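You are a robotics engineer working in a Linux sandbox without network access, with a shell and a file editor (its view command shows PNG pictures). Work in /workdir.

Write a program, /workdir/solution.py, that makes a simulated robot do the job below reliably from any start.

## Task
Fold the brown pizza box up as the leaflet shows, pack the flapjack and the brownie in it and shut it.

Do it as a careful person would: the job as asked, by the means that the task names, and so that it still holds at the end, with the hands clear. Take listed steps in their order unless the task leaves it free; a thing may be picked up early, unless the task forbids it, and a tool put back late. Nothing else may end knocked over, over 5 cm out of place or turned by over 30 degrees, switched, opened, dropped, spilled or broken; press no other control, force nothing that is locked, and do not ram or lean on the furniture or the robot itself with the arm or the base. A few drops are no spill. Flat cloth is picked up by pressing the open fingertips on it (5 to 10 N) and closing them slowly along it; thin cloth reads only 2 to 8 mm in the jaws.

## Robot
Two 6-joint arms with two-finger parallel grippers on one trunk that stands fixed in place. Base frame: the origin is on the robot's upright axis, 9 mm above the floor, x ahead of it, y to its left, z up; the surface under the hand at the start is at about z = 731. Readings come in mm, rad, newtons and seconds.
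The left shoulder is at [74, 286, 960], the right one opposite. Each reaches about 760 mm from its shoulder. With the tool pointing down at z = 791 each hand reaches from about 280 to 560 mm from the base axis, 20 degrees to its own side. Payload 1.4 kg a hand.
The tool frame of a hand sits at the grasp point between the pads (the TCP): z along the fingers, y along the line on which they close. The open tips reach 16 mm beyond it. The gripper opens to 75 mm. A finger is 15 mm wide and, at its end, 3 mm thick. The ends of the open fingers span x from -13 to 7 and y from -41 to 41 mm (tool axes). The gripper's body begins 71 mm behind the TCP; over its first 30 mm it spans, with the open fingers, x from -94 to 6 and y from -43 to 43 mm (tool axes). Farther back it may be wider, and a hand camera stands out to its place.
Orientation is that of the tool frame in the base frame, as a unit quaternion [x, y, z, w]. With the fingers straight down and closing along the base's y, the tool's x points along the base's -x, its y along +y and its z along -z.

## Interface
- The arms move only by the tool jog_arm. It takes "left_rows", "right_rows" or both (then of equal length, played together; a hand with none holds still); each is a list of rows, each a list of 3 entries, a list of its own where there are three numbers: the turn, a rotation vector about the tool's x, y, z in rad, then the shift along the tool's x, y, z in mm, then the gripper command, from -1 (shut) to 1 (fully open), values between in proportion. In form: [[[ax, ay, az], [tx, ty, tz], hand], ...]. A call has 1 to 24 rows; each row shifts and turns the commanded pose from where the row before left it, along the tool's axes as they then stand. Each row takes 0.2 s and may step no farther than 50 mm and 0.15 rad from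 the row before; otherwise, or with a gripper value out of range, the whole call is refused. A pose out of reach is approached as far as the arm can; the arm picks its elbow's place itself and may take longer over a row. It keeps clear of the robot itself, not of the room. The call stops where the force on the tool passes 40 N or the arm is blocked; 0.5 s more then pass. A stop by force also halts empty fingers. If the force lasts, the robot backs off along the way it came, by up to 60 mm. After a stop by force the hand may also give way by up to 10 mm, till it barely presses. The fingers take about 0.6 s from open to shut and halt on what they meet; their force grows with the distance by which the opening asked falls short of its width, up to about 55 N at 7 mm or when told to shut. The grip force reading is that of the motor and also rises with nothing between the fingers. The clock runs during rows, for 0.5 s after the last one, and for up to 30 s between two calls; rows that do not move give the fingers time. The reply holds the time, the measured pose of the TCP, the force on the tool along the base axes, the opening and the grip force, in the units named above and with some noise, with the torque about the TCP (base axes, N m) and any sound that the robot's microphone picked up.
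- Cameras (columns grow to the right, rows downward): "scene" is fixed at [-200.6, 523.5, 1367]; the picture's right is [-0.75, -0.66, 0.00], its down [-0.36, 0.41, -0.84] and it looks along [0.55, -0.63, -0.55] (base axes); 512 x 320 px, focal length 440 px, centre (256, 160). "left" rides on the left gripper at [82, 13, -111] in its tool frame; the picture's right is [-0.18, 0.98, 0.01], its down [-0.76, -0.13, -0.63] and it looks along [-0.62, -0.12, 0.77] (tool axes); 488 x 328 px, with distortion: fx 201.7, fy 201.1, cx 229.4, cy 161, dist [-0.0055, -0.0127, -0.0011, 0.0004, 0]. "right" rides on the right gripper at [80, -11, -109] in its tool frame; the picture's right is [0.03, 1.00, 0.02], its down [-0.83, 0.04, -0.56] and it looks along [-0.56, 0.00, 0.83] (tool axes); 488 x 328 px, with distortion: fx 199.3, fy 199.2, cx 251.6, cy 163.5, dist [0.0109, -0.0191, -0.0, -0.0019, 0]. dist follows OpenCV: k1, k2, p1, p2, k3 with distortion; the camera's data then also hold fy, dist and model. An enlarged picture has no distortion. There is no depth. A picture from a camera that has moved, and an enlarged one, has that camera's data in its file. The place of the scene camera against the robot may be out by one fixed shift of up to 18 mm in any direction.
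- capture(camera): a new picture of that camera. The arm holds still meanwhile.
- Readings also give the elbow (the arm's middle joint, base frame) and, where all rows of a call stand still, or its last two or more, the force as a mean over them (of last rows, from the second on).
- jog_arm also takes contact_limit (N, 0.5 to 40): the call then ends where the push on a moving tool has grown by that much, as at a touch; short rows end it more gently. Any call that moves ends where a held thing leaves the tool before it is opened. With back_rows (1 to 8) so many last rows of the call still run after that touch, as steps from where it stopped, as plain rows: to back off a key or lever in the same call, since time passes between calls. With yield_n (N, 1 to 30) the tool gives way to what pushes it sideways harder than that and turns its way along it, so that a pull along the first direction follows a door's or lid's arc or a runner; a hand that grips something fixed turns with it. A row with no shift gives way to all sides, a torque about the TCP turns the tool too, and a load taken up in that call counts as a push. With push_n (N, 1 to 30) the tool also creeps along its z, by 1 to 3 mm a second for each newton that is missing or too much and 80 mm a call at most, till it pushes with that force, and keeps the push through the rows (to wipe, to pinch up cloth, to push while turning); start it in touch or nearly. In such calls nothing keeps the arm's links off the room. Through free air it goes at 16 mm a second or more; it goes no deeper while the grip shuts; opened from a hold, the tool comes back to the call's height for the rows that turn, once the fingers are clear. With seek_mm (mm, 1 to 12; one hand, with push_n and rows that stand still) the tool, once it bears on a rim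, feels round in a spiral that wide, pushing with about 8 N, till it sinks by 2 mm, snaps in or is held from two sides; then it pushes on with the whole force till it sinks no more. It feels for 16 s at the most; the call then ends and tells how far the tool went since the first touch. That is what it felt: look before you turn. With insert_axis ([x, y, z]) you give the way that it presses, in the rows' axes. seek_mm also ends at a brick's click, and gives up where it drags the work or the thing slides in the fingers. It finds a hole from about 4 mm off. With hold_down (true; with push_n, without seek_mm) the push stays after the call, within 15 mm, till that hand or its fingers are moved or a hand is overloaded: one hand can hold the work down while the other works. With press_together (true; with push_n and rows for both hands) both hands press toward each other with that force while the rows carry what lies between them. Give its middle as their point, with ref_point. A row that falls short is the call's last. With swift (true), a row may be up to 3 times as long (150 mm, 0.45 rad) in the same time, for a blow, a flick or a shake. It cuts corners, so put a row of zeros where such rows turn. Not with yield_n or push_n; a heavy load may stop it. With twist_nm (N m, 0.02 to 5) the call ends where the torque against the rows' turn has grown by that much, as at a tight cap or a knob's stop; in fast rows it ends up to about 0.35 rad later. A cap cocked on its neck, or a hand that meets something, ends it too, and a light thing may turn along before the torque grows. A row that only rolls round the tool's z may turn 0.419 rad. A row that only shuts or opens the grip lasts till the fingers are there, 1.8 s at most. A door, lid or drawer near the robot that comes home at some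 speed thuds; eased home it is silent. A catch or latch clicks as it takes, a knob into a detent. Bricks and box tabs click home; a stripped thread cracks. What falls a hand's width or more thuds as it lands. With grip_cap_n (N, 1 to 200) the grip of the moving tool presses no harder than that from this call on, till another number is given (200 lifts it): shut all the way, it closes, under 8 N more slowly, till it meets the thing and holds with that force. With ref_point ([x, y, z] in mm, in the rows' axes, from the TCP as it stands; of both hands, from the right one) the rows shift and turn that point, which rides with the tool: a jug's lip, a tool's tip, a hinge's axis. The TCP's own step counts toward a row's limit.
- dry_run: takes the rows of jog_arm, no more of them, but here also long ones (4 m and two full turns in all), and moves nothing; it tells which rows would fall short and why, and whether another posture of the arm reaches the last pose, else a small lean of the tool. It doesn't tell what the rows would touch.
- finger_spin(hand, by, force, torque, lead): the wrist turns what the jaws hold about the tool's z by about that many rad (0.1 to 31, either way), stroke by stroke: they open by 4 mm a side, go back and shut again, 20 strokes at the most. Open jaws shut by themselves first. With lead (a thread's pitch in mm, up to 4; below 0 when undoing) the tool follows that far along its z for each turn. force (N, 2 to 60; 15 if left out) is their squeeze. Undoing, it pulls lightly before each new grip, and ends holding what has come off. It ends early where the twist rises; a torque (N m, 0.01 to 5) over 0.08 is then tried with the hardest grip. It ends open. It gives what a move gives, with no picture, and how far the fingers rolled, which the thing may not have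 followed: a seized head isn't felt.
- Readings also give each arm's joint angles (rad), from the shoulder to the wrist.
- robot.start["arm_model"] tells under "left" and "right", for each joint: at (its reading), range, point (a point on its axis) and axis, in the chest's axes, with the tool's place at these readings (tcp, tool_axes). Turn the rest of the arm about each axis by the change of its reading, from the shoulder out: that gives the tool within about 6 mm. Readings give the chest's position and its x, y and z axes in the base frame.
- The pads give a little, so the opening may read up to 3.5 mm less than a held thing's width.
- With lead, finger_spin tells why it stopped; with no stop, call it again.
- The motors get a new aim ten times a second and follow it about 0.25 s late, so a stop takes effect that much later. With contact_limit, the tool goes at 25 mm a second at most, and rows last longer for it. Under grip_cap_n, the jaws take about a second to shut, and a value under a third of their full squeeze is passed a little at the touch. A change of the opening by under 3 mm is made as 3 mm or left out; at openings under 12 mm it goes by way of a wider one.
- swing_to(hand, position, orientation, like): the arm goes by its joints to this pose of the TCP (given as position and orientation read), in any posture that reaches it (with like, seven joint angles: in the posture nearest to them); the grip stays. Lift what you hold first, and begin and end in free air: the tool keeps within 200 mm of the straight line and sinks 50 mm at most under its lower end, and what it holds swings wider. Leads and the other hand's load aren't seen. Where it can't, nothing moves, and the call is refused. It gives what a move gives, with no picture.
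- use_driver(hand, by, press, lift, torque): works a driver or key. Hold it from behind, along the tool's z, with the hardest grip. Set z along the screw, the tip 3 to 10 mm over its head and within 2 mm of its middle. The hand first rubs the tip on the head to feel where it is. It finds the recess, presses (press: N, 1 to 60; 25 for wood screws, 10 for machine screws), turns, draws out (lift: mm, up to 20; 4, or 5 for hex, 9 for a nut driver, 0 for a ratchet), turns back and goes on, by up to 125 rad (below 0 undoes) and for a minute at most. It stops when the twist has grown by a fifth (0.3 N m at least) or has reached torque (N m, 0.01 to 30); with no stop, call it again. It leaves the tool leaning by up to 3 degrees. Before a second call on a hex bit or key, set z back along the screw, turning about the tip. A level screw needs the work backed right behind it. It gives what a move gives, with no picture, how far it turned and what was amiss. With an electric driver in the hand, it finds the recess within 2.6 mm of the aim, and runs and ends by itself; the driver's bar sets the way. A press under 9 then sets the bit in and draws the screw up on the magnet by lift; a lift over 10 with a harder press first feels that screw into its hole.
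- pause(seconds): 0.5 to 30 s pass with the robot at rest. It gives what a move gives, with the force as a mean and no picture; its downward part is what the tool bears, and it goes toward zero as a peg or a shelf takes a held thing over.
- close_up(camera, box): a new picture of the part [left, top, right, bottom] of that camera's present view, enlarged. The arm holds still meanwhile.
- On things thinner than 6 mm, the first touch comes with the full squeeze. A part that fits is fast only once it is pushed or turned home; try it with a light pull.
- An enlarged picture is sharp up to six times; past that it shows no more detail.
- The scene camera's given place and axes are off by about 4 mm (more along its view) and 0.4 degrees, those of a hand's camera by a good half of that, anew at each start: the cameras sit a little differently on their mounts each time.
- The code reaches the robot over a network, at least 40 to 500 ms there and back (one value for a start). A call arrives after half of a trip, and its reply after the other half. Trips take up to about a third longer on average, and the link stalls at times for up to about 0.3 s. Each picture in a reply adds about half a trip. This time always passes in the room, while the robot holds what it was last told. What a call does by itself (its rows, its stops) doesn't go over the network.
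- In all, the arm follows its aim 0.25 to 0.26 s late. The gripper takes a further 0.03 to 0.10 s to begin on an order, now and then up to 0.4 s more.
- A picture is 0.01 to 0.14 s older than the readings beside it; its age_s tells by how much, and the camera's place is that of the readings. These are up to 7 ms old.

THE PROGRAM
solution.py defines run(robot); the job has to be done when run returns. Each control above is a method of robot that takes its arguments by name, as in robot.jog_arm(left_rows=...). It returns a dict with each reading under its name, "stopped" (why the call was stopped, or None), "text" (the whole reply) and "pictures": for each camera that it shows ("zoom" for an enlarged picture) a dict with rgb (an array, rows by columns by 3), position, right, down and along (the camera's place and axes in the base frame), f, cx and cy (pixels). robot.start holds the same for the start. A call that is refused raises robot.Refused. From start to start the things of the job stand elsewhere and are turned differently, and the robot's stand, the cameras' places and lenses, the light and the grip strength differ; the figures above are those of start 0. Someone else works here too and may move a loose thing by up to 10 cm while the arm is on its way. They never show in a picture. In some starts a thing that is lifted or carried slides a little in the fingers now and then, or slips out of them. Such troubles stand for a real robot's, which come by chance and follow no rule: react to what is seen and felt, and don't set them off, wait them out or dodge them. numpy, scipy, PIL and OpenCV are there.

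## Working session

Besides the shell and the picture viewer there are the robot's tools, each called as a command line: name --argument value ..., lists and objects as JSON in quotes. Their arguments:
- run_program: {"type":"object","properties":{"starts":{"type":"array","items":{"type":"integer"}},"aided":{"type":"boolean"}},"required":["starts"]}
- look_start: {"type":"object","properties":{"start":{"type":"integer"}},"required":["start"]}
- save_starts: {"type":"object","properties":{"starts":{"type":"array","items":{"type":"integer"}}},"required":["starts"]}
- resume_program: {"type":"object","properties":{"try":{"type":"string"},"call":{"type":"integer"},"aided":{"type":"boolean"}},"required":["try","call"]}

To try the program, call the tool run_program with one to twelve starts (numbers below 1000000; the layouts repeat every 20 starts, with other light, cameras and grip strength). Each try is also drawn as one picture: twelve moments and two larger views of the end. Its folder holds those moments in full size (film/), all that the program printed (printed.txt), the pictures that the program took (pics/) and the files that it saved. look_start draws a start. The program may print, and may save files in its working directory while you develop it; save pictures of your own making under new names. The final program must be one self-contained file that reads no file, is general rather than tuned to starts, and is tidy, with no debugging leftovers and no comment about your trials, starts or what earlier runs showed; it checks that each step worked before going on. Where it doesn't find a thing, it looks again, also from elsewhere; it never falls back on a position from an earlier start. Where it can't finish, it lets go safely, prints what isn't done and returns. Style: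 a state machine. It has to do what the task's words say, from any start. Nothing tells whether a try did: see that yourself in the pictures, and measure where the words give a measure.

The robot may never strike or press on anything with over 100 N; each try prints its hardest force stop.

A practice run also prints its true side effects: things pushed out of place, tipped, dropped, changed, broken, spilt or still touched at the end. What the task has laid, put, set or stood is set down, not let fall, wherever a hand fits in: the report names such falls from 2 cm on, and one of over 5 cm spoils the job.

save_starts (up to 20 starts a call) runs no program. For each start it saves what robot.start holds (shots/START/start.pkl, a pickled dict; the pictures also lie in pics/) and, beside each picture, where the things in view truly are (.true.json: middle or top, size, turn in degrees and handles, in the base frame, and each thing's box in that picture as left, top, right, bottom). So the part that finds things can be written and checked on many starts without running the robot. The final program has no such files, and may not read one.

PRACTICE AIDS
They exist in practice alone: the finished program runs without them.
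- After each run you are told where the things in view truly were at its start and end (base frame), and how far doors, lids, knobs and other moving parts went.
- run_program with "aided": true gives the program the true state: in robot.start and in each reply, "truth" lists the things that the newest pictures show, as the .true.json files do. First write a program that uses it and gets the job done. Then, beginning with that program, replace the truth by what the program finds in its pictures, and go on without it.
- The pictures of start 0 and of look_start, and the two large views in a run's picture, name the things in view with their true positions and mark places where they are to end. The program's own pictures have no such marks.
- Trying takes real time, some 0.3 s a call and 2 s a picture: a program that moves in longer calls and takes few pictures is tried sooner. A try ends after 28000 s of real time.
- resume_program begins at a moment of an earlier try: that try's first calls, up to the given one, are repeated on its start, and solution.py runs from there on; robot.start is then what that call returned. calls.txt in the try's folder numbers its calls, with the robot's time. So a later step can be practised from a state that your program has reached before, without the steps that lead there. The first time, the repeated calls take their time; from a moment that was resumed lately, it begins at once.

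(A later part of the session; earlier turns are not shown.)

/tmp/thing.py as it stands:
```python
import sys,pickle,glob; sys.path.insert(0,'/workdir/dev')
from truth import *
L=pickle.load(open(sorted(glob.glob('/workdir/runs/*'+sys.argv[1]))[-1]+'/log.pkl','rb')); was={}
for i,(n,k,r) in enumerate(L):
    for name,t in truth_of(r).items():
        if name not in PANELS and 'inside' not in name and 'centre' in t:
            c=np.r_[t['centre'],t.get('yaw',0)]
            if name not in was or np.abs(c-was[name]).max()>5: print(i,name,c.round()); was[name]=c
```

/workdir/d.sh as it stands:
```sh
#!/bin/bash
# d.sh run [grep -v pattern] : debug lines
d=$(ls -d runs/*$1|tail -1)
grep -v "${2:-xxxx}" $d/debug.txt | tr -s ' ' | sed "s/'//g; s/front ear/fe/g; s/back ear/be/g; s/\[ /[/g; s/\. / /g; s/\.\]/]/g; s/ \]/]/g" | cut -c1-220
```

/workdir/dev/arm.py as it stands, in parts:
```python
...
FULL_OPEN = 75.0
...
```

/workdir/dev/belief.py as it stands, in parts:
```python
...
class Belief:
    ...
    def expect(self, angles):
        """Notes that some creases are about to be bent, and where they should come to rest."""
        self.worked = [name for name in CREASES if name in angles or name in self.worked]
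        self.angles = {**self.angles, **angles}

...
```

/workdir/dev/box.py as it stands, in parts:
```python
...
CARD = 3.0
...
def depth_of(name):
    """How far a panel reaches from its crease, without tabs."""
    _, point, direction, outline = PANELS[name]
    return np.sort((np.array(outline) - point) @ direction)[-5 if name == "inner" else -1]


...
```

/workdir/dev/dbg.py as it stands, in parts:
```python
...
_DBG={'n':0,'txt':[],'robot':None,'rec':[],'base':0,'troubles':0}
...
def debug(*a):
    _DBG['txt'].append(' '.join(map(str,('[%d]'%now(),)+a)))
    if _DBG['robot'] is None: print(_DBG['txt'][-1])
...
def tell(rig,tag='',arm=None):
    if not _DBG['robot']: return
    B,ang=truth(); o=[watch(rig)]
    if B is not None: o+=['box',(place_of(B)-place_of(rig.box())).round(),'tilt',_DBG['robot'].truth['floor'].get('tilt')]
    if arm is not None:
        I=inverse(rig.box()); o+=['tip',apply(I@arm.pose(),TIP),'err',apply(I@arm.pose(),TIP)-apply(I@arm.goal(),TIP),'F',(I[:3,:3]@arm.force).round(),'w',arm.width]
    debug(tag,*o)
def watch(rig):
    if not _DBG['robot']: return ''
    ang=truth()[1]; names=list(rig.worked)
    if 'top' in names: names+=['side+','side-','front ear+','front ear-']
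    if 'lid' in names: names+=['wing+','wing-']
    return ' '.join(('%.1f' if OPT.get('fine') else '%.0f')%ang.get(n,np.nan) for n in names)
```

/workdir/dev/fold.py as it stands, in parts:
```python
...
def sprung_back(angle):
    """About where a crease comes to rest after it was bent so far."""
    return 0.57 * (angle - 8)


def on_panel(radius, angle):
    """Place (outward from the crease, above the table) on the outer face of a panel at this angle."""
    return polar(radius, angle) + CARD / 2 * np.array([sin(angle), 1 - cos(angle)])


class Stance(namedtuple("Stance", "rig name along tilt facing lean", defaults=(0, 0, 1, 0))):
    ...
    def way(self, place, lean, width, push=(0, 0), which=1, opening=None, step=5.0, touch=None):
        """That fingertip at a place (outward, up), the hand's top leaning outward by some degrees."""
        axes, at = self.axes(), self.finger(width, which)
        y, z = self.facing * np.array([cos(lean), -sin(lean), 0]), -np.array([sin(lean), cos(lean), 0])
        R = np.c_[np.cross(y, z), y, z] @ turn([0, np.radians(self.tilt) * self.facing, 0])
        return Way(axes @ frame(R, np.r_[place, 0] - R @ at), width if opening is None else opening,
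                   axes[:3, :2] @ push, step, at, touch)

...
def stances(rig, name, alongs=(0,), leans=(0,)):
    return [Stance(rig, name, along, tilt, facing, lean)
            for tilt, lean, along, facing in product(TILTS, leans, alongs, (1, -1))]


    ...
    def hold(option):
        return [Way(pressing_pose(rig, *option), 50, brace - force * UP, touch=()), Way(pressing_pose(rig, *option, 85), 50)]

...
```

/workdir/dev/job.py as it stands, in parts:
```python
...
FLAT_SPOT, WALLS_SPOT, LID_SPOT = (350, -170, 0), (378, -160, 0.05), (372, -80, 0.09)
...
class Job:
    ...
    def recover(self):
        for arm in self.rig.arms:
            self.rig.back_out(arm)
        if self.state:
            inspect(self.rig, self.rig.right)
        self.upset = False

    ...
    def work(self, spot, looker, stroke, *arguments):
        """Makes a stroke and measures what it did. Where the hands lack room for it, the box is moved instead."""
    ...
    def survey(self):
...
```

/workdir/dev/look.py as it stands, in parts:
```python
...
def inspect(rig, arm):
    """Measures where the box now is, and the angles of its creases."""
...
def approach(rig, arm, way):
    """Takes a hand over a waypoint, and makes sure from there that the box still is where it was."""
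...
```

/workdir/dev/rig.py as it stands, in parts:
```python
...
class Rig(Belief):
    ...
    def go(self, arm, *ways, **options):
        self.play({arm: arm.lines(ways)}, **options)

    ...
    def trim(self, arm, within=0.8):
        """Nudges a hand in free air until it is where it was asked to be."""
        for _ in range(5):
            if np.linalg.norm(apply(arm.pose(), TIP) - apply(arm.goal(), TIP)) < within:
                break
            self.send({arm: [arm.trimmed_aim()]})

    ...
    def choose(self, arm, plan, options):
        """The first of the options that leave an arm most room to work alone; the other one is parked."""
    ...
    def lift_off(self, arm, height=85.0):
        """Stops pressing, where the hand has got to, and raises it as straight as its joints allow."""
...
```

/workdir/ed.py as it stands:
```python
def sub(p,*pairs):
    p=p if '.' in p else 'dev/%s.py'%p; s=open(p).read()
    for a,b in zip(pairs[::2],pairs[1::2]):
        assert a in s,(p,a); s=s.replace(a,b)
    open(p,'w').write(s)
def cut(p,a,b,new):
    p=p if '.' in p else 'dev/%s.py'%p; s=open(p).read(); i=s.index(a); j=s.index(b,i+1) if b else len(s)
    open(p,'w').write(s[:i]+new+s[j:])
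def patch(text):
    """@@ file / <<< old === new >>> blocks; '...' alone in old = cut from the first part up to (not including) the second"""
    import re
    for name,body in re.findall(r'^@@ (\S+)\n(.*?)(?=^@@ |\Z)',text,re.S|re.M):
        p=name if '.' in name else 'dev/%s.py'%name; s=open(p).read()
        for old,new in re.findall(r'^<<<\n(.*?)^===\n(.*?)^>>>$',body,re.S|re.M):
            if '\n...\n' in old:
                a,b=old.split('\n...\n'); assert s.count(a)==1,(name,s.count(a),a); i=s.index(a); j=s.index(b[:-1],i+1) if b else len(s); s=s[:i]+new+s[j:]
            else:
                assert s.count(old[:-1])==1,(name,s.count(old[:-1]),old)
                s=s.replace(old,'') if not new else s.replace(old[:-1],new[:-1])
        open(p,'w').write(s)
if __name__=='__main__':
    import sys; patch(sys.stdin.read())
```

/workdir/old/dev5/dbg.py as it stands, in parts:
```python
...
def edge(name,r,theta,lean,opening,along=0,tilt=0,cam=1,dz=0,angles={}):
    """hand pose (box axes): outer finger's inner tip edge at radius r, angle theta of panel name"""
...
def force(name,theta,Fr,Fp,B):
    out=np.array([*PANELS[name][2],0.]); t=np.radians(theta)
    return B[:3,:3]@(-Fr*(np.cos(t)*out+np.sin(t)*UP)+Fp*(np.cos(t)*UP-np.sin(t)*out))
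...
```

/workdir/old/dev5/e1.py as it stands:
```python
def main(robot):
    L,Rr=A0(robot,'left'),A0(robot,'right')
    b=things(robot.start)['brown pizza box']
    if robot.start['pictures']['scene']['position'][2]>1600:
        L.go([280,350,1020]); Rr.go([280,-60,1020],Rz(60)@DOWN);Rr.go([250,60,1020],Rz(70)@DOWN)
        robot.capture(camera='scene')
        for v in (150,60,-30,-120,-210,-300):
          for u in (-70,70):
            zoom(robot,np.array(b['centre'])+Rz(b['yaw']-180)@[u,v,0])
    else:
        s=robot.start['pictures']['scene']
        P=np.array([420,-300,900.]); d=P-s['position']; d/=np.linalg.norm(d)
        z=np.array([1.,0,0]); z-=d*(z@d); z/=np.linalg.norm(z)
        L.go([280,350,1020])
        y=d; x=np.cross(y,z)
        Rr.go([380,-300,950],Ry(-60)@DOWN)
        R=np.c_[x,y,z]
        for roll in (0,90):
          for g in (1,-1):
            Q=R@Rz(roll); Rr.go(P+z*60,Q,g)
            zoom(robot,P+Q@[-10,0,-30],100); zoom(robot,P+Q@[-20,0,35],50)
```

```bash
cd /workdir && for s in 49 52; do echo "#### $s"; ./d.sh 064_start$s "look\|reset\|follow\|lens\|leaflet" | grep -v "==" | cut -c1-190; done; echo "#### 47"; ./d.sh 064_start47 "look\|reset\|follow\|lens\|leaflet\|loaded" | grep -v "==" | cut -c1-130; python3 /tmp/thing.py 064_start47 | head -20
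```

```text
#### 49
[80] ! choose ((side+, 0, 30, 1, 3.9), ((-65, 40), 40, 0, -1)) 1.5
[103] loaded -0 box [-2 3 -0] tilt 0 tip [103.5 0 2.2] err [-6.1 -4.4 -2] F [10 -1 6] w 50.7
[116] ! dry right hand would fall short: row 9, 10 (row 9: the arm would meet the other arm; short by 4.0 mm and 0.0 rad; no clear posture reaches the last pose f 2
[116] ! TROUBLE a hand would come too near to the robot [sides, <genexpr>, stands, pry, work, pry_up, lift_off, play, send, jog]
[135] seen [370 -166 -7] side+ 5(6)
[135] ! choose ((side+, 0, 30, 1, 5.3), ((-65, 40), 65, 15, 1)) 1.9
[156] loaded 6 box [-3 3 -0] tilt 0 tip [102.6 0.7 3] err [-7.1 -3.7 -1.8] F [14 -1 6] w 51.1
[186] seen [366 -166 -8] side+ 18(16)
[186] ! choose ((side+, -55, 10, 1, 12), ((-45, 60), 40, 0, -1)) 0.6
[235] bent side+ 135
[253] seen [364 -167 -9] side+ 80(80)
[253] ! place pry_up [364 -167 -9] [380 -160 4] 2.3 2
[253] ! choose [(side+, 0, 0, -1, -2)] 0.0
[280] seen [378 -156 4] side+ 80(80)
[280] ! choose ((side-, 0, -30, -1, 5.3), ((40, 25), 90, 30, -1)) 2.3
[297] loaded -0 box [-3 3 -0] tilt 0 tip [-106.2 3.6 6.5] err [3.6 -0.8 1.7] F [-14 -1 11] w 51.1
[321] seen [380 -157 5] side- 4(2)
[321] ! choose ((side-, 0, -30, -1, 3.9), ((40, 45), 115, 30, -1)) 2.4
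[344] loaded 1 box [-3 3 0] tilt 0 tip [-106.2 6.6 5.7] err [3.6 2.2 1.6] F [-15 0 12] w 50.7
[368] seen [411 -153 11] side- 4(2)
[368] ! choose ((side-, 15, -30, -1, 3.9), ((40, 45), 90, 30, -1)) 2.4
[387] loaded 1 box [-3 3 -0] tilt 0 tip [-107.1 19.4 5.5] err [2.7 0 1.4] F [-13 -3 14] w 49.9
[411] seen [410 -152 11] side- 5(3)
[411] ! choose ((side-, 15, -30, -1, 5.3), ((40, 45), 90, 38, -1)) 3.0
[434] loaded 3 box [0 3 0] tilt 0 tip [-102.6 21.1 6.9] err [7.3 1.8 2.1] F [-17 -0 11] w 50.7
[460] seen [412 -150 12] side- 6(5)
[460] ! choose ((side-, 0, -30, -1, 5.3), ((40, 25), 115, 30, -1)) 4.3
[485] loaded 5 box [-3 3 -0] tilt 0 tip [-106.6 4.7 5.9] err [3.2 0.3 1.1] F [-14 -0 13] w 50.3
[517] seen [411 -150 12] side- 11(10)
[517] ! choose ((side-, -55, 0, -1, 12), ((25, 60), 90, 30, -1)) 0.9
[566] bent side- 140
[582] seen [413 -151 13] side- 85(84)
[582] end t=954 wall=1426 cpu=39
#### 52
[90] ! choose ((side+, 0, 30, 1, 5.3), ((-40, 45), 90, 38, -1)) 2.6
[111] loaded -0 box [-7 5 0] tilt 0 tip [104.3 0.8 4.1] err [-5.7 -3.6 -0.6] F [11 -0 6] w 50.6
[135] seen [311 -177 16] side+ -1(0)
[135] ! choose ((side+, 0, 30, 1, 3.9), ((-65, 40), 65, 45, -1)) 4.4
[162] loaded -0 box [-7 5 1] tilt 0 tip [103.3 1.8 3.4] err [-6.5 -2.6 -0.7] F [12 -0 5] w 50.9
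[186] seen [305 -180 15] side+ 0(0)
[186] ! choose ((side+, 0, 30, 1, 5.3), ((-40, 45), 90, 30, -1)) 4.2
[207] loaded 0 box [-7 5 0] tilt 0 tip [104.6 2.3 4.3] err [-5.4 -2.1 -0.4] F [13 -2 6] w 50.4
[231] seen [304 -180 15] side+ -2(0)
[231] ! place pry_up [304 -180 15] [350 -160 15.1] 2.4 2
[231] ! choose [((0, -40), -90, 0, 1)] 0.0
[266] seen [349 -164 15] 
[266] ! choose ((side+, 15, 30, 1, 5.3), ((-65, 40), 90, 30, -1)) 2.4
[283] loaded -0 box [-7 5 0] tilt 0 tip [103.4 16.5 3.9] err [-6.5 -2.9 -0.9] F [15 -0 5] w 50.8
[309] seen [341 -168 14] side+ 0(1)
[309] ! choose ((side+, 0, 20, 1, 5.3), ((-65, 40), 90, 38, -1)) 2.3
[328] loaded 0 box [-7 5 0] tilt 0 tip [103.5 3.1 3.2] err [-6.4 -1.7 -0.8] F [11 0 5] w 50.3
[352] seen [338 -169 14] side+ 0(1)
[352] ! choose ((side+, 15, 30, 1, 3.9), ((-65, 40), 90, 45, -1)) 3.0
[371] loaded 1 box [-9 4 -0] tilt 0 tip [100.9 17.5 3.8] err [-8.9 -1.9 -0.4] F [14 0 5] w 50.8
[397] seen [333 -170 12] side+ 4(1)
[397] ! choose ((side+, 0, 30, 1, 3.9), ((-65, 40), 90, 15, -1)) 3.8
[414] loaded 1 box [-7 5 0] tilt 0 tip [104.2 2.6 4] err [-5.6 -1.8 -0.2] F [9 0 6] w 50.6
[438] seen [332 -170 12] side+ 6(2)
[438] ! choose ((side+, 0, 40, -1, 3.9), ((-40, 45), 90, 45, -1)) 3.3
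[453] loaded 2 box [-7 5 0] tilt 0 tip [101.8 0.6 3.4] err [-8 -3.2 -1.5] F [12 0 5] w 51.0
[483] seen [326 -171 11] side+ 22(16)
[483] ! choose ((side+, -55, 20, 1, 12), ((-45, 60), 65, 0, -1)) 0.9
[520] bent side+ 135
[538] seen [324 -173 9] side+ 80(81)
[538] end t=903 wall=1331 cpu=47
#### 47
[84] ! choose [((0, -40), -90, 0, -1)] 0.0
[111] seen [334 -185 -25] 
[111] ! choose ((side+, 0, 0, -1, 3.9), ((-65, 40), 140, 38, -1)) 1.6
[162] seen [333 -184 -26] side+ 12(12)
[162] ! choose ((side+, -55, 10, -1, 12), ((-45, 60), 65, 15, 1)) 0.8
[197] bent side+ 136
[215] seen [331 -183 -27] side+ 86(84)
[215] ! place pry_up [331 -183 -27] [370 -180 -4] 2.3 2
[215] ! choose [(side+, 0, 0, -1, -2)] 0.0
[246] seen [367 -183 -4] side+ 81(82)
[246] ! choose ((side-, 0, -30, -1, 3.9), ((40, 25), 90, 30, -1)) 2.2
[297] seen [367 -183 -3] side- 6(6)
[297] ! choose ((side-, 0, -30, -1, 5.3), ((40, 45), 90, 30, -1)) 2.5
[356] seen [372 -183 -2] side- 16(12)
[356] ! choose ((side-, -55, -10, -1, 12), ((0, 75), 140, 15, -1)) 1.2
[403] bent side- 148
[423] seen [373 -184 -1] side- 91(91) fe- 0(-28) be- 0(-28)
[424] ! choose ((90, 0), ((0, 80), 65, 15, 1)) 0.7
[441] ear be+ 142
[455] seen [372 -185 -1] be+ 77(78) fe- 0(-28) be- 0(-28)
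[455] ! choose ((105, 0), ((0, 55), 65, 15, 1)) 0.5
[486] ear be- 29
[502] seen [375 -183 -1] fe- 0(-28) be- 3(5)
[502] ! choose ((90, 0), ((0, 80), 115, 15, -1)) 0.7
[525] ear be- 147
[541] seen [375 -183 -1] fe- 0(-28) be- 85(84)
[541] ! choose ((110, 26), ((0, -55), -40, 0, 1)) 1.1
[576] ear fe+ 111
[590] seen [374 -185 -1] fe+ 96(77) fe- 0(-28)
[590] ! choose ((110, 26), ((0, -55), -140, 0, -1)) 1.1
[623] ear fe- -14
[639] seen [376 -186 -2] fe+ 91(76) side- 91(91) fe- 4(3)
[639] ! choose ((-120, -10), ((0, -55), -90, 15, -1)) 1.4
[664] ear fe- 145
[680] seen [375 -186 -2] fe+ 94(76) side- 84(83) fe- 85(85)
[681] ! choose ((inner, 0, -10, 1, 4.1), ((0, -30), -65, 0, 1)) 0.5
[688] end t=1131 wall=3602 cpu=48
0 flapjack [320. 155. 759.  88.]
0 brownie [ 398.   92.  759. -120.]
0 tray bake board [ 370.  126.  744. -104.]
0 yellow t-shirt [ 589. -150.  771.    0.]
15 box leaflet [ 583. -541.  872.  -87.]
144 yellow t-shirt [ 583. -148.  772.    0.]
207 yellow t-shirt [ 543. -133.  768.    0.]
226 yellow t-shirt [ 543. -115.  769.    0.]
564 yellow t-shirt [512. -82. 766.   0.]
566 yellow t-shirt [504. -76. 766.   0.]
580 yellow t-shirt [504. -68. 766.   0.]
```

```bash
cd /workdir && cat /tmp/e1.py; ./d.sh 063_start40 "look\|reset" | cut -c1-200 | head -50; ./d.sh 064_start52 "look\|reset" | grep "follow" | head -30 | cut -c1-80
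```

```text
def experiment(rig):
    name='side+'; arm=rig.right; depth=48
    def plan(s):
        return [s.way((55,85),14,38), s.way(on_panel(48,14),0,75), s.way((48,0),14,38,(-13,0))]
    base=take_stand(rig,arm,plan,[Stance(rig,name,0,0,1,14)],[(-40,20),(-40,35),(-55,35)],24)
    rig.go(rig.left,Way(rig.left.goal(),push=rig.left.push[:3]+4*base.axes()[:3,0],step=2))
    rig.expect({name:0})
    ang=lambda: truth()[1][name]
    off=rig.places[-1]-place_of(truth()[0])*[1,1,np.pi/180]
    for lean,width,roll,tilt,gentle in VARIANTS:
        s=base._replace(tilt=tilt); rig.places[-1]=off+place_of(truth()[0])*[1,1,np.pi/180]
        def at(place,push=(0,0),step=4,a=0): return s.way(place,lean-roll*a,width,push,step=step)
        def where(): return apply(inverse(s.axes())@arm.pose(),s.finger(width))
        def Fh(): return (s.axes()[:3,:3].T@arm.force)
        def Ln(): return -np.degrees(np.arcsin((s.axes()[:3,:3].T@arm.pose()[:3,1])[1]))
        try:
            rig.go(arm,at((55,25),step=12),at((55,7),step=12),grip_cap_n=200); rig.trim(arm,1.5)
            rig.go(arm,at((54,0),step=3),at((54,0),(0,-6)),at((48,0),(-8,-5),2),at((48,0),(-4,-14),2),at((48,0),(-13,-10),2))
            p0=where(); a0=ang(); out=['a0 %.1f L %.1f'%(a0,Ln())]; a=2
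            while ang()<10.5 and a<40 and where()[0]>p0[0]-15:
                a+=3; th=min(a,11)
                rig.go(arm,at(on_panel(48,th)+(0,(a-th)*.8),(-13,0),3,th))
            a1=ang(); out.append('at %.1f L %.1f cl %.1f'%(a1,Ln(),where()[1]-p0[1]-48*sin(a1)+48*sin(a0)))
            if gentle:
                rig.wait(gentle); rig.go(arm,at(on_panel(48,5),(-10,0),2,5)); out.append('low %.1f'%ang())
                rig.go(arm,at(on_panel(48,5),(0,0),2,5),at((56,6),(0,0),2,5)); out.append('rest %.1f'%ang())
            for P in (10.5,9,8,7,6,5,4,3,2,1,0)*(not gentle):
                if ang()<a1-2 or where()[0]<p0[0]-15: break
                rig.go(arm,at(on_panel(48,th)+(0,(a-th)*.8),(-P,0),2,th),rest=2)
                out.append('%g:%.1f'%(P,ang()))
            debug('V',(lean,width,roll,tilt),*out[:2],*out[2:][-3:])
            rig.go(arm,at((where()[0],where()[1]+5),step=6,a=th),at((where()[0]+10,28),step=8))
        except Trouble as t:
            debug('V',(lean,width,roll,tilt),str(t)[:80]); break
    raise Stop
globals()['VARIANTS']=[(5,50,1,0,0),(3,50,1,0,0),(1,50,1,0,0),(7,50,1,0,0),(3,50,1,20,0),(3,50,1,-20,0),(3,50,1,30,0),(3,75,0,0,0),(3,75,0,25,0),(5,50,1,0,1),(10,50,0,0,0),(5,50,1,0,40),(10,50,0,0,0),(10,50,0,0,0)]
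experiment(job.rig)
[74] ! choose ((side+, 0, 0, 1, 14), ((-40, 20), 115, 30, -1)) 0.8
[117] V (5, 50, 1, 0) a0 0.0 L 6.1 at 10.5 L -4.3 cl 0.8 6:10.6 5:10.5 4:0.0
[151] V (3, 50, 1, 0) a0 0.3 L 4.2 at 11.5 L -6.4 cl 0.8 5:11.8 4:11.7 3:-0.0
[171] V (1, 50, 1, 0) a0 0.1 L 2.4 at -0.0 L 5.8 cl 2.7
[211] V (7, 50, 1, 0) a0 0.0 L 8.1 at 13.7 L -2.3 cl 1.4 8:13.8 7:13.7 6:-0.0
[247] V (3, 50, 1, 20) a0 0.0 L 4.3 at 11.3 L -6.3 cl 1.2 4:11.4 3:11.0 2:-0.0
[279] V (3, 50, 1, -20) a0 0.0 L 4.3 at 11.1 L -6.0 cl 0.6 4:11.5 3:11.4 2:-0.0
[311] V (3, 50, 1, 30) a0 -0.0 L 4.2 at 11.4 L -6.4 cl 1.6 5:11.5 4:11.5 3:-0.0
[347] V (3, 75, 0, 0) a0 0.0 L 4.3 at 12.9 L 4.9 cl 2.2 8:12.9 7:12.9 6:0.0
[391] V (3, 75, 0, 25) a0 -0.0 L 4.0 at 11.4 L 4.2 cl 2.4 6:12.3 5:12.3 4:0.0
[418] V (5, 50, 1, 0) a0 0.0 L 6.4 at 11.5 L -4.2 cl 0.2 low 2.7 rest 1.2
[460] V (10, 50, 0, 0) a0 0.0 L 11.2 at 11.4 L 11.5 cl 2.9 7:12.7 6:12.5 5:-0.0
[492] V (5, 50, 1, 0) a0 0.0 L 6.3 at 11.1 L -4.3 cl 0.6 low 2.5 rest 1.2
[530] V (10, 50, 0, 0) a0 0.0 L 11.1 at 10.7 L 11.4 cl 2.9 7:11.4 6:11.2 5:-0.0
[566] V (10, 50, 0, 0) a0 0.0 L 10.9 at 11.3 L 11.4 cl 2.7 8:12.4 7:12.4 6:0.0
[568] end t=811 wall=1336 cpu=5 03:33:43
[113] follow 0 [2 11 0] [1.1 -5.9 -1.9] [-0.1 -0.1] 5
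[115] follow 1 [2.2 11 -0.3] [0.6 -6 -2.3] [-0.2 -0.1] 13
[117] follow 2 [2.4 11 -0.8] [-7.8 -44.3 6.5] [-0.2 -0] 0
[164] follow 0 [2 13 0] [0.2 -9.9 -3.6] [-1.9 -0.7] 5
[166] follow 1 [2 13 -0.7] [-1 -10.1 -3.6] [-2 -0.7] 14
[209] follow 0 [2 10 0] [1.4 -5.8 0.3] [-0.2 -0.1] 5
[211] follow 1 [2.3 10 0.1] [0.7 -6 0.2] [-0.2 -0.1] 13
[213] follow 2 [2.5 10 0.1] [-6.6 -40.2 6.2] [-0.3 -0] 0
[240] follow 0 [2 0 -14] [26.2 -0.8 -2.8] [0 0] 
[242] follow 0 [4 -0.1 -14] [25.2 -1.1 -3] [0 0] 
[244] follow 0 [5.9 -0.3 -14] [13.6 0.6 -1.5] [0 0] 
[246] follow 0 [6.9 -0.2 -14] [-3.7 4.2 0.2] [0 0] 
[248] follow 1 [6.6 0.4 -14] [-2.2 5.2 0.4] [-0.1 0.1] 
[250] follow 1 [6.5 1.2 -14] [-3 5 0.2] [-0.1 0.1] 
[252] follow 1 [6.3 1.9 -14] [-2.8 4.7 0.1] [-0.1 0.1] 
[254] follow 1 [6 2.6 -14] [-2.7 4.6 0] [-0.1 0.1] 
[256] follow 1 [5.8 3.2 -14] [-2.7 4.4 0.2] [-0.1 0.1] 
[258] follow 1 [5.6 3.9 -14] [-2.7 4.1 0.2] [-0.1 0.1] 
[285] follow 0 [2 14 0] [2.2 -11.7 -4.3] [-3.1 -0.8] 3
[287] follow 1 [2.8 14 -0.7] [0.2 -12.1 -4.5] [-3.2 -0.9] 12
[289] follow 2 [3.3 14 -1.5] [2 -12.4 -4.5] [-3.2 -0.9] 16
[330] follow 0 [2 11 0] [2.2 -6.5 -0.6] [-0.2 0] 6
[332] follow 1 [2.5 11 -0.1] [1.6 -7.4 -0.2] [-0.3 -0] 14
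[373] follow 0 [2 13 0] [0.4 -10.2 -2.3] [-1.4 -0.2] 6
[375] follow 1 [2.1 13 -0.4] [-0.8 -10.7 -2.3] [-1.4 -0.2] 14
[377] follow 2 [2.1 13 -0.8] [1.6 -11 -2.4] [-1.5 -0.2] 17
[379] follow 3 [2.8 13 -1.2] [-18.7 -69.3 9.7] [-1.4 -0.2] 1
[416] follow 0 [2 10 0] [-0.1 -5.7 0.2] [-0.1 -0.1] 7
[418] follow 1 [2 10 0] [-0.6 -6.4 -0.6] [-0.3 -0.1] 14
[420] follow 2 [1.9 10 -0.1] [-7.2 -36.7 5.5] [-0.5 0] 2
```

```bash
cd /workdir && cat feas.py; cat dev/clear.py
```

```text
"""feasibility maps: feas.py step..."""
from mock import *
import itertools
VERB[0]=0
S={'side+':80,'side-':80}; EARS={e+' ear'+k:78 for e in('front','back') for k in '+-'}; LK={**S,**EARS,**g['LOCKED']}; W={**LK,'wing+':94,'wing-':94}; ALL={**W,'flap':60}
def bend(n,to):
    def f(r): r.angles[n]=28; g['bend_over'](r,n,*g['GRIPS'][n],to,0)
    return f
pry=lambda n:lambda r:g['pry_up'](r,n,r.left if n=='inner' else r.right,*eval(os.environ.get('PRY') or "g['PRIES'][n]"),float(os.environ.get('P',11)))
ear=lambda n:lambda r:g['tuck_ear'](r,n,r.left if 'front' in n else r.right,150)
def front(r): r.angles.update(top=15,inner=18); g['raise_front'](r)
def back(r): g['lift_lid'](r); g['raise_back'](r)
STEPS={'side+':({},bend('side+',147)),'side-':({'side+':80},bend('side-',147)),'be+':(S,ear('back ear+')),'be-':(S,ear('back ear-')),
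 'fe+':({**S,'back ear+':78,'back ear-':78},ear('front ear+')),'fe-':({**S,**EARS,'front ear-':0},ear('front ear-')),'front':({**S,**EARS},front),
 'lock':({**S,**EARS,'front':58,'top':20,'inner':22},g['roll_and_lock']),'wing+':(LK,bend('wing+',165)),'wing-':({**LK,'wing+':94},bend('wing-',165)),'flap':(W,bend('flap',132)),
 'back':(ALL,back),'shut':({**ALL,'back':33,'lid':22},g['shut_lid'])}
for n in ('side+','side-','wing+','wing-','flap'): STEPS['p'+n]=(STEPS[n][0],pry(n))
STEPS['pfront']=(STEPS['front'][0],pry('inner'))
for n in '+-': STEPS['st'+n]=(STEPS['lock'][0],lambda r,n=n:g['straighten'](r,'side'+n))
def test(step,x,y,yaw):
    m=Mock(9); r=g['Rig'](m); put(r,x,y,np.radians(yaw)); r.angles.update(STEPS[step][0]); LACK[:]=[0]; WORST[:]=[]
    for a in r.arms: a.q=g['PARKED'].copy(); a.let_be()
    try: STEPS[step][1](r)
    except g['Trouble'] as e:
        if VERB[0]: print(e)
        return '  - '
    w=np.min(WORST,0); return '%3.0f%s'%(max(LACK),'h' if w[0]<8 else 't' if w[1]<32 else 'm' if w[2]<.02 else ' ')
if __name__=='__main__':
  if sys.argv[1]=='one': VERB[0]=2; print(test(sys.argv[2],*map(float,sys.argv[3:6]))); sys.exit()
  xs=(335,350,365,380,395); yaws=eval(os.environ.get('YAW','(-12,0,12)'))
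  for step in sys.argv[1:]:
    ys=(-50,-80,-95,-110) if any(k in step for k in('lock','wing','flap','back','shut','st')) else (-120,-160,-200,-230)
    print(step,'x',xs,'yaw',yaws)
    for y in ys: print('%5d'%y,' |'.join(''.join(test(step,x,y,a) for x in xs) for a in yaws),flush=True)
from box import *  #DEV
from scipy.spatial.distance import cdist
from collections import namedtuple

Block = namedtuple("Block", "pose half")
TRUNK = [Block(frame(origin=(0, 0, 840)), (150, 440, 25)),
         Block(frame(origin=(70, 300, 920)), (25, 25, 65)), Block(frame(origin=(70, -300, 920)), (25, 25, 65))]


def beads(a, b, radius_a, radius_b=None):
    """Spheres (x, y, z, radius) in a row from a to b."""
    radius_b = radius_a if radius_b is None else radius_b
    count = int(np.linalg.norm(np.subtract(b, a)) / (0.5 * (radius_a + radius_b) + 3)) + 2
    return np.linspace([*a, radius_a], [*b, radius_b], count)


FINGER = np.vstack([
    beads((4.5, 1.3, 14.7), (3, 3, -14), 1.3, 3), beads((-4.5, 1.3, 14.7), (-48, 4, -30), 1.3, 4),
    beads((-48, 4, -30), (-88, 6, -54), 4, 6), beads((3, 3, -14), (3, 3, -56), 3), beads((3, 3.5, -14), (2, 20, -56), 3, 4),
    beads((-12, 3.3, -8), (-25, 12, -50), 3.3, 12), beads((0, 18, -62), (-88, 10, -62), 7)])
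PALM = np.vstack([beads((x, -33, -80), (x, 33, -80), 14) for x in (-7, -32, -57, -82)]
                 + [beads((-44, 0, -110), (-44, 0, -175), 31)])


def arm_spheres(arm, q, opening):
    """The fingers, and the rest of the hand and arm, as spheres at these joint readings."""
    T, chain = arm.corrected(q), arm.chain
    lens = arm.lens[:3, 3] - 11 * arm.lens[:3, 2]
    finger = FINGER + [0, opening / 2, 0, 0]
    hand = np.vstack([finger, finger * [1, -1, 1, 1], PALM, beads((-15, 0, lens[2]), lens, 6), [[*lens, 17]]])
    hand[:, :3] = apply(T, hand[:, :3])
    moved = chain.links(q)
    elbow, wrist, motor = (apply(moved[j], chain.points[j]) + arm.errors[3:6] for j in (2, 3, 4))
    motor += moved[4][:3, :3] @ [-20, 0, 0]
    return np.vstack([hand, beads(elbow, wrist, 42), [[*motor, 38]]])


def panel_gaps(spheres, frames):
    """For each panel, the distance from it of each sphere (box axes)."""
    gaps = {}
    for name, T in frames.items():
        local = apply(inverse(T), spheres[:, :3])
        beside = np.maximum((local[:, :2] @ HULLS[name][:, :2].T + HULLS[name][:, 2]).max(1), 0)
        gaps[name] = np.hypot(beside, np.maximum(np.abs(local[:, 2] - CARD / 2) - CARD / 2, 0)) - spheres[:, 3]
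    return gaps


def sphere_gap(some, others):
    return (cdist(some[:, :3], others[:, :3]) - some[:, 3:] - others[:, 3]).min()


def block_gap(spheres, block):
    """The least distance of some spheres or points from a block."""
    out = np.abs(apply(inverse(block.pose), spheres[:, :3])) - block.half
    return (np.linalg.norm(np.maximum(out, 0), axis=1) + np.minimum(out.max(1), 0) - spheres[:, 3:].sum(1)).min()


def trunk_lack(spheres):
    """How much too near the spheres are to the shoulders and to the shelf that these stand on."""
    return 1.5 * (40 - min(block_gap(spheres, block) for block in TRUNK))
```

```bash
cd /workdir
sed -n '/^def pry_up/,/^def bend_over/p' old/dev9/fold.py; ls runs/064_start40/*.ck | xargs -n1 basename | tr '\n' ' '; ./d.sh 055_start0 "look\|reset" | cut -c1-200 | head -20; cat build.py
```

```text
def pry_up(rig, name, grip, lean):
    """Lifts a flat panel's edge off the table: the inner finger holds the blank down, the outer one pinches
    the edge, and the hand rolls about the inner one."""
    arm, depth, load = rig.right, depth_of(name), (-1.5, -26)
    foot = (depth + 6 - FULL_OPEN, CARD)

    def pinching(stance, lean, span, push=load, step=4.5):
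        return stance.way(foot, lean, span, push, -1, depth - 2, step)

    def rolled(stance, angle, span):
        reach = on_panel(depth, angle) - (depth - span, CARD)
        return pinching(stance, -np.degrees(np.arctan2(reach[1], reach[0])), np.linalg.norm(reach))

    def plan(stance):
        return [stance.way(foot, lean, FULL_OPEN, (0, load[1]), -1, step=8, touch=()), rolled(stance, 45, 69),
                stance.way((foot[0], 85), lean, FULL_OPEN, which=-1)]

    stance = rig.choose(arm, plan, stances(rig, name, (0,) if name == "inner" else (0, -25, 25)))
    approach(rig, arm, plan(stance)[0])
    rig.expect({name: 20})
    rig.go(arm, stance.way((foot[0], 10), lean, FULL_OPEN, which=-1, step=12))
    rig.trim(arm)
    rig.go(arm, stance.way(foot, lean, FULL_OPEN, which=-1, step=3), plan(stance)[0])
    rig.go(arm, pinching(stance, lean, 71, step=100), rest=5, grip_cap_n=grip)
    span, caught = arm.width, arm.width > depth + 5
    debug("pry", name, grip, lean, span)  #DEV
    ways = [rolled(stance, angle, span) for angle in (15, 30, 45, 45)] if caught else []
    ways = slow(rig, arm, stance, ways)  #DEV
    rig.go(arm, *ways, pinching(stance, -25 * caught, span - 5, (0, -4), 12),
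           stance.way((foot[0], 8), -25 * caught, FULL_OPEN, which=-1))
    rig.lift_off(arm)


def bend_over(rig, name, alongs, holds, to_angle, dwell):
ears_504.ck ears_549.ck ears_594.ck ears_633.ck ears_670.ck ears_680.ck ears_735.ck ears_778.ck front_wall_1041.ck front_wall_1087.ck front_wall_1132.ck front_wall_779.ck front_wall_832.ck front_wall_881.ck front_wall_934.ck front_wall_991.ck sides_117.ck sides_174.ck sides_203.ck sides_246.ck sides_291.ck sides_330.ck sides_385.ck sides_440.ck sides_503.ck sides_74.ck [118] 7 (-3, -26) 1 from 0.1 span 73.6 HELD [11.2/73.0/5, 13.1/72.8/5, 14.9/72.8/4] rest 0.3 moved [-5.4 0.2]
[135] 10 (-3, -26) 1 from 0.3 span 73.0 HELD [11.1/72.2/11, 13.3/72.2/10, 14.7/72.0/9] rest 0.6 moved [-7.9 0.5]
[152] 13 (-3, -26) 1 from 0.6 span 72.4 HELD [11.2/72.0/12, 13.3/72.0/12, 15.4/71.6/10] rest 1.2 moved [-8.7 0.3]
[169] 17 (-3, -26) 1 from 1.2 span 72.0 HELD [12.7/71.4/16, 14.0/71.2/16, 16.2/71.0/14] rest 1.5 moved [-8.8 0.2]
[186] 22 (-3, -26) 1 from 1.5 span 74.0 HELD [12.0/73.6/18, 14.0/73.2/17, 14.7/64.4/9] rest 0.8 moved [-2.2 0.2]
[198] 12 (-3, -26) 1 from 0.8 span 72.2 HELD [3.5/72.0/14, 5.6/72.0/14] rest 1.5 moved [-7.5 0.2]
[212] 7 (-3, -26) 1 from 1.5 span 72.0 HELD [10.7/71.6/4, 11.9/71.4/4, 14.2/71.2/3] rest 1.9 moved [-6.3 -0]
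[223] 12 (-3, -26) 1 from 1.6 span 73.8 HELD [4.3/73.8/12] rest 1.9 moved [-8.3 0.1]
[240] 10 (-3, -26) 1 from 1.9 span 72.4 HELD [12.7/72.0/9, 13.5/72.0/8, 15.6/71.6/7] rest 2.1 moved [-5.7 -0.3]
[251] 12 (-3, -26) 1 from 2.1 span 72.2 HELD [4.9/72.2/15] rest 2.2 moved [-8.1 -0.1]
[268] 13 (-3, -26) 1 from 2.2 span 74.2 HELD [12.3/73.6/9, 13.8/73.6/8, 16.1/73.2/16] rest 2.2 moved [-6.1 -0.1]
[279] 12 (-3, -26) 1 from 1.9 span 74.0 HELD [4.8/74.0/12] rest 2.8 moved [-6.9 -0.1]
[296] 17 (-3, -26) 1 from 2.7 span 73.6 HELD [12.2/73.2/16, 13.7/73.0/15, 15.7/72.8/14] rest 2.2 moved [-5.9 -0.6]
[307] 12 (-3, -26) 1 from 2.2 span 72.6 HELD [4.5/72.6/15] rest 2.9 moved [-6.5 -0.4]
[318] 22 (-3, -26) 1 from 2.9 span 64.8 slip [7.4/53.2/12, 8.7/53.2/16, 10.4/53.0/15] rest 3.1 moved [-6.5 -0.5]
[319] end t=518 wall=720 cpu=3 19:58:11
"""build.py [final] [x.ck] [key=value ...] [-o file]"""
import sys,re,ast
args=sys.argv[1:]; final='final' in args
name=args[args.index('-o')+1] if '-o' in args else 'solution.py'
parts=['kin','box','clear','see','arm','belief','rig','look','fold','pack','job']+([] if final else ['truth','viz','dbg'])
TITLES=dict(kin='Poses and kinematics',box='The blank and the cameras',clear='Room for the arms',see='Finding things in pictures',arm='One arm',
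  belief='What is known',rig='Both arms',look='Looking',fold='Folding strokes',pack='Packing',job='The job')
imports=set(); out=[]
for p in parts:
    body=[]
    for l in open(f'dev/{p}.py'):
        if re.match(r'from \w+ import \*  #DEV',l) or (final and l.rstrip().endswith('#DEV')): continue
        if re.match(r'(import|from) ',l): imports.add(l); continue
        body.append(l)
    out.append('# '+'-'*4+' %s '%TITLES.get(p,p)+'-'*4+'\n\n'+''.join(body).strip('\n')+'\n')
std=lambda l:not re.search('numpy|scipy|cv2',l)
key=lambda l:(l.startswith('from'),l)
text=open('dev/head.txt').read()+''.join(sorted(filter(std,imports),key=key))+'\n'+''.join(sorted((l for l in imports if not std(l)),key=key))+'\n\n'+'\n\n'.join(out)
text=re.sub(r'\n\n\n+(?= )','\n\n',text)
for a in args:
    if a.endswith('.ck'): text+='CK=%r\n'%open(a).read(); print('resume at call',re.search(r'(\d+)\.ck',a)[1])
    elif '=' in a:
        k,v=a.split('=',1); text+='OPT[%r]=%r\n'%(k,int(v) if v.isdigit() else v)
ast.parse(text); open(name,'w').write(text)
```

```bash
cd /workdir && mkdir -p old/dev11 && cp dev/* old/dev11/ 2>/dev/null; python3 ed.py <<'E'
@@ fold
<<<
def pry_up(rig, name, arm, alongs, holds, force):
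...
def bend_over(
===
def pry_up(rig, name, lean, to_angle):
    """Lifts a flat panel's edge off the table. The inner finger presses the blank down and the outer one stands at
    the cut edge. The hand rolls about the inner one, and the jaws close bit by bit, which keeps the edge pinched."""
    arm, depth, load = rig.right, depth_of(name), (0, -28)

    def standing(stance, height, span=FULL_OPEN, push=(0, 0), step=4, touch=None):
        foot = np.interp(span, (depth + 12, FULL_OPEN), (-12, depth + 6 - FULL_OPEN))
        return stance.way((foot, height), lean, span, push, -1, step=step, touch=touch)

    def rolled(stance, angle, spare, push=load):
        reach = on_panel(depth, angle) + (spare + 3, -CARD)
        return stance.way((-spare - 3, CARD), -np.degrees(np.arctan2(reach[1], reach[0])), np.linalg.norm(reach), push, -1,
                          depth + spare, 4.5)

    def plan(stance):
        return [standing(stance, CARD, push=load, touch=()), rolled(stance, to_angle, 0), standing(stance, 85)]

    stance = rig.choose(arm, plan, stances(rig, name, (0,) if name == "inner" else (0, -25, 25)))
    approach(rig, arm, plan(stance)[0])
    rig.expect({"front": 0, "top": 6, name: 18} if name == "inner" else {name: sprung_back(to_angle)})
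    rig.go(arm, standing(stance, 10, step=12), grip_cap_n=200)
    rig.trim(arm)
    rig.go(arm, standing(stance, CARD, step=3), standing(stance, CARD, push=(0, -16), step=8))
    tell(rig, 'stood', arm)  #DEV
    rig.go(arm, standing(stance, CARD, depth + 12.8, (0, -16), 1.6), standing(stance, CARD, depth + 12.8, load, 8))
    tell(rig, 'closed', arm)  #DEV
    for angle, spare in ((0, 9.6), (9, 6.4), (15, 3.2), (21, 0)):
        rig.go(arm, rolled(stance, angle, spare + 3.2), rolled(stance, angle, spare))
        debug("step", angle, watch(rig), arm.width, rig.robot.log[-1][2].get("right_gripper_force") if hasattr(rig.robot, "log") else "")  #DEV
    rig.go(arm, *[rolled(stance, angle, 0) for angle in np.linspace(21, to_angle, 3)[1:]])
    tell(rig, 'pried', arm)  #DEV
    rig.go(arm, rolled(stance, 0.6 * to_angle, 0), rolled(stance, 0.6 * to_angle, 8, (0, -4)),
           stance.way((-15, 10), -0.5 * to_angle, FULL_OPEN, which=-1))
    rig.lift_off(arm)


>>>
@@ job
<<<
PRY_FORCES = (11, 13, 10, 14)
===
PRY_LEANS = (3, 4.5, 2, 3.5, 1, 5.5)
>>>
<<<
# For each panel that is pried up or bent over: where along it a hand may work, and where the other one may hold.
PRIES = {
...
GRIPS = {
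===
# For each panel that is bent over: where along it a hand may work, and where the other one may hold.
>>>
<<<
    def pry(self, spot, name, arm):
...
    def stands(
===
    def pry(self, spot, name, to_angle):
        self.work(spot, self.rig.right, pry_up, name, PRY_LEANS[self.strokes[pry_up, name] % len(PRY_LEANS)], to_angle)

>>>
<<<
            self.pry(spot, name, rig.right)
===
            self.pry(spot, name, 42)
>>>
<<<
            self.pry(WALLS_SPOT, "inner", rig.left)
===
            self.pry(WALLS_SPOT, "inner", 52)
>>>
E
sed -i "s/^pry=lambda n:.*/pry=lambda n:lambda r:g['pry_up'](r,n,3,52 if n=='inner' else 42)/" feas.py
cat > /tmp/e2.py <<'E'
def experiment(job):
    rig=job.rig; job.survey()
    for name in ('side+','wing+','flap','wing-','inner','side-'):
        for lean in (3,4.5):
            try:
                rig.chosen=Counter(); pry_up(rig,name,lean,52 if name=='inner' else 42); inspect(rig,rig.right)
            except Trouble as t:
                debug('V',name,str(t)[:80])
                if 'room' not in str(t): job.state=1; job.recover()
                break
            if _DBG['ang'][name]+(_DBG['ang']['top'] if name=='inner' else 0)>9: break
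    raise Stop
experiment(job)
E
export OMP_NUM_THREADS=1; (time python3 feas.py pside+ pside- pfront) > /tmp/f1.txt 2>&1 & OMP_NUM_THREADS=1 python3 feas.py pwing+ pwing- pflap; wait; cat /tmp/f1.txt
```

```text
pwing+ x (335, 350, 365, 380, 395) yaw (-12, 0, 12)
  -50   0   0   0   0   0  |  0   0   0   0   0  |  0   0   0   0   0 
  -80   0   0   0   0   0  |  0   0   0   0   0  |  0   0   0   0   0 
  -95   0   0   0   0   0  |  0   0   0   0   0  |  0   0   0   0   0 
 -110   0   0   0   0   0  |  0   0   0   0   0  |  0   0   0   0   0 
pwing- x (335, 350, 365, 380, 395) yaw (-12, 0, 12)
  -50   -   -   -  12t  6  |  -   2   2   1   0  |  0   0   0   0   0 
  -80   -   -   -  10t  5  |  -   2   1   1   0  |  0   0   0   0   0 
  -95   -   -   -   9t  4  |  -   7   1   1   2  |  0   0   0   0   0 
 -110   -   -   -   9t  5  |  -   7   1   2   0  |  0   0   0   0   0 
pflap x (335, 350, 365, 380, 395) yaw (-12, 0, 12)
  -50   7t  7   0   0   0  |  0   0   0   0   0  |  0   0   0   0   0 
  -80   7t  7   0   0   0  |  0   0   0   0   0  |  0   0   0   0   0 
  -95   7t  7   0   0   0  |  0   0   0   0   0  |  0   0   0   0   0 
 -110   7t  7   0   0   0  |  0   0   0   0   0  |  0   0   0   0   0 
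pside+ x (335, 350, 365, 380, 395) yaw (-12, 0, 12)
 -120   0   0   0   0   0  |  0   0   2   0   0  |  0   0   0   0   0 
 -160   0   0   0   0   0  |  0   0   0   0   0  |  0   0   0   0   0 
 -200   2   1   0   0   0  |  0   0   0   0   0  |  0   0   0   0   0 
 -230   0   0   0   0   0  |  0   0   0   0   0  |  0   0   0   0   0 
pside- x (335, 350, 365, 380, 395) yaw (-12, 0, 12)
 -120   -   0   0   0   0  |  -   -   6   2   0  |  -  10   1   1   2 
 -160   -   5   1   0   0  |  -  14t  8   2   1  | 13t  1   1   1   1 
 -200   -   9   2   2   0  |  -  14t  6   1   2  | 13t  2   1   1   1 
 -230   -   8   2   2   0  |  -  14t  1   1   1  | 13t  5   2   2   1 
pfront x (335, 350, 365, 380, 395) yaw (-12, 0, 12)
 -120  10   0   0   0   1  | 10  10   0   0   0  | 10  10   0   0   0 
 -160  10   4   0   0   0  | 10  10   0   0   0  | 10  10   0   0   0 
 -200  10   3   0   0   0  | 10   9t  0   0   0  | 10  10t  0   0   0 
 -230  10   0   0   0   0  | 10   4   0   0   0  | 10  10   0   0   0 

real	0m35.091s
user	0m34.168s
sys	0m0.192s
```

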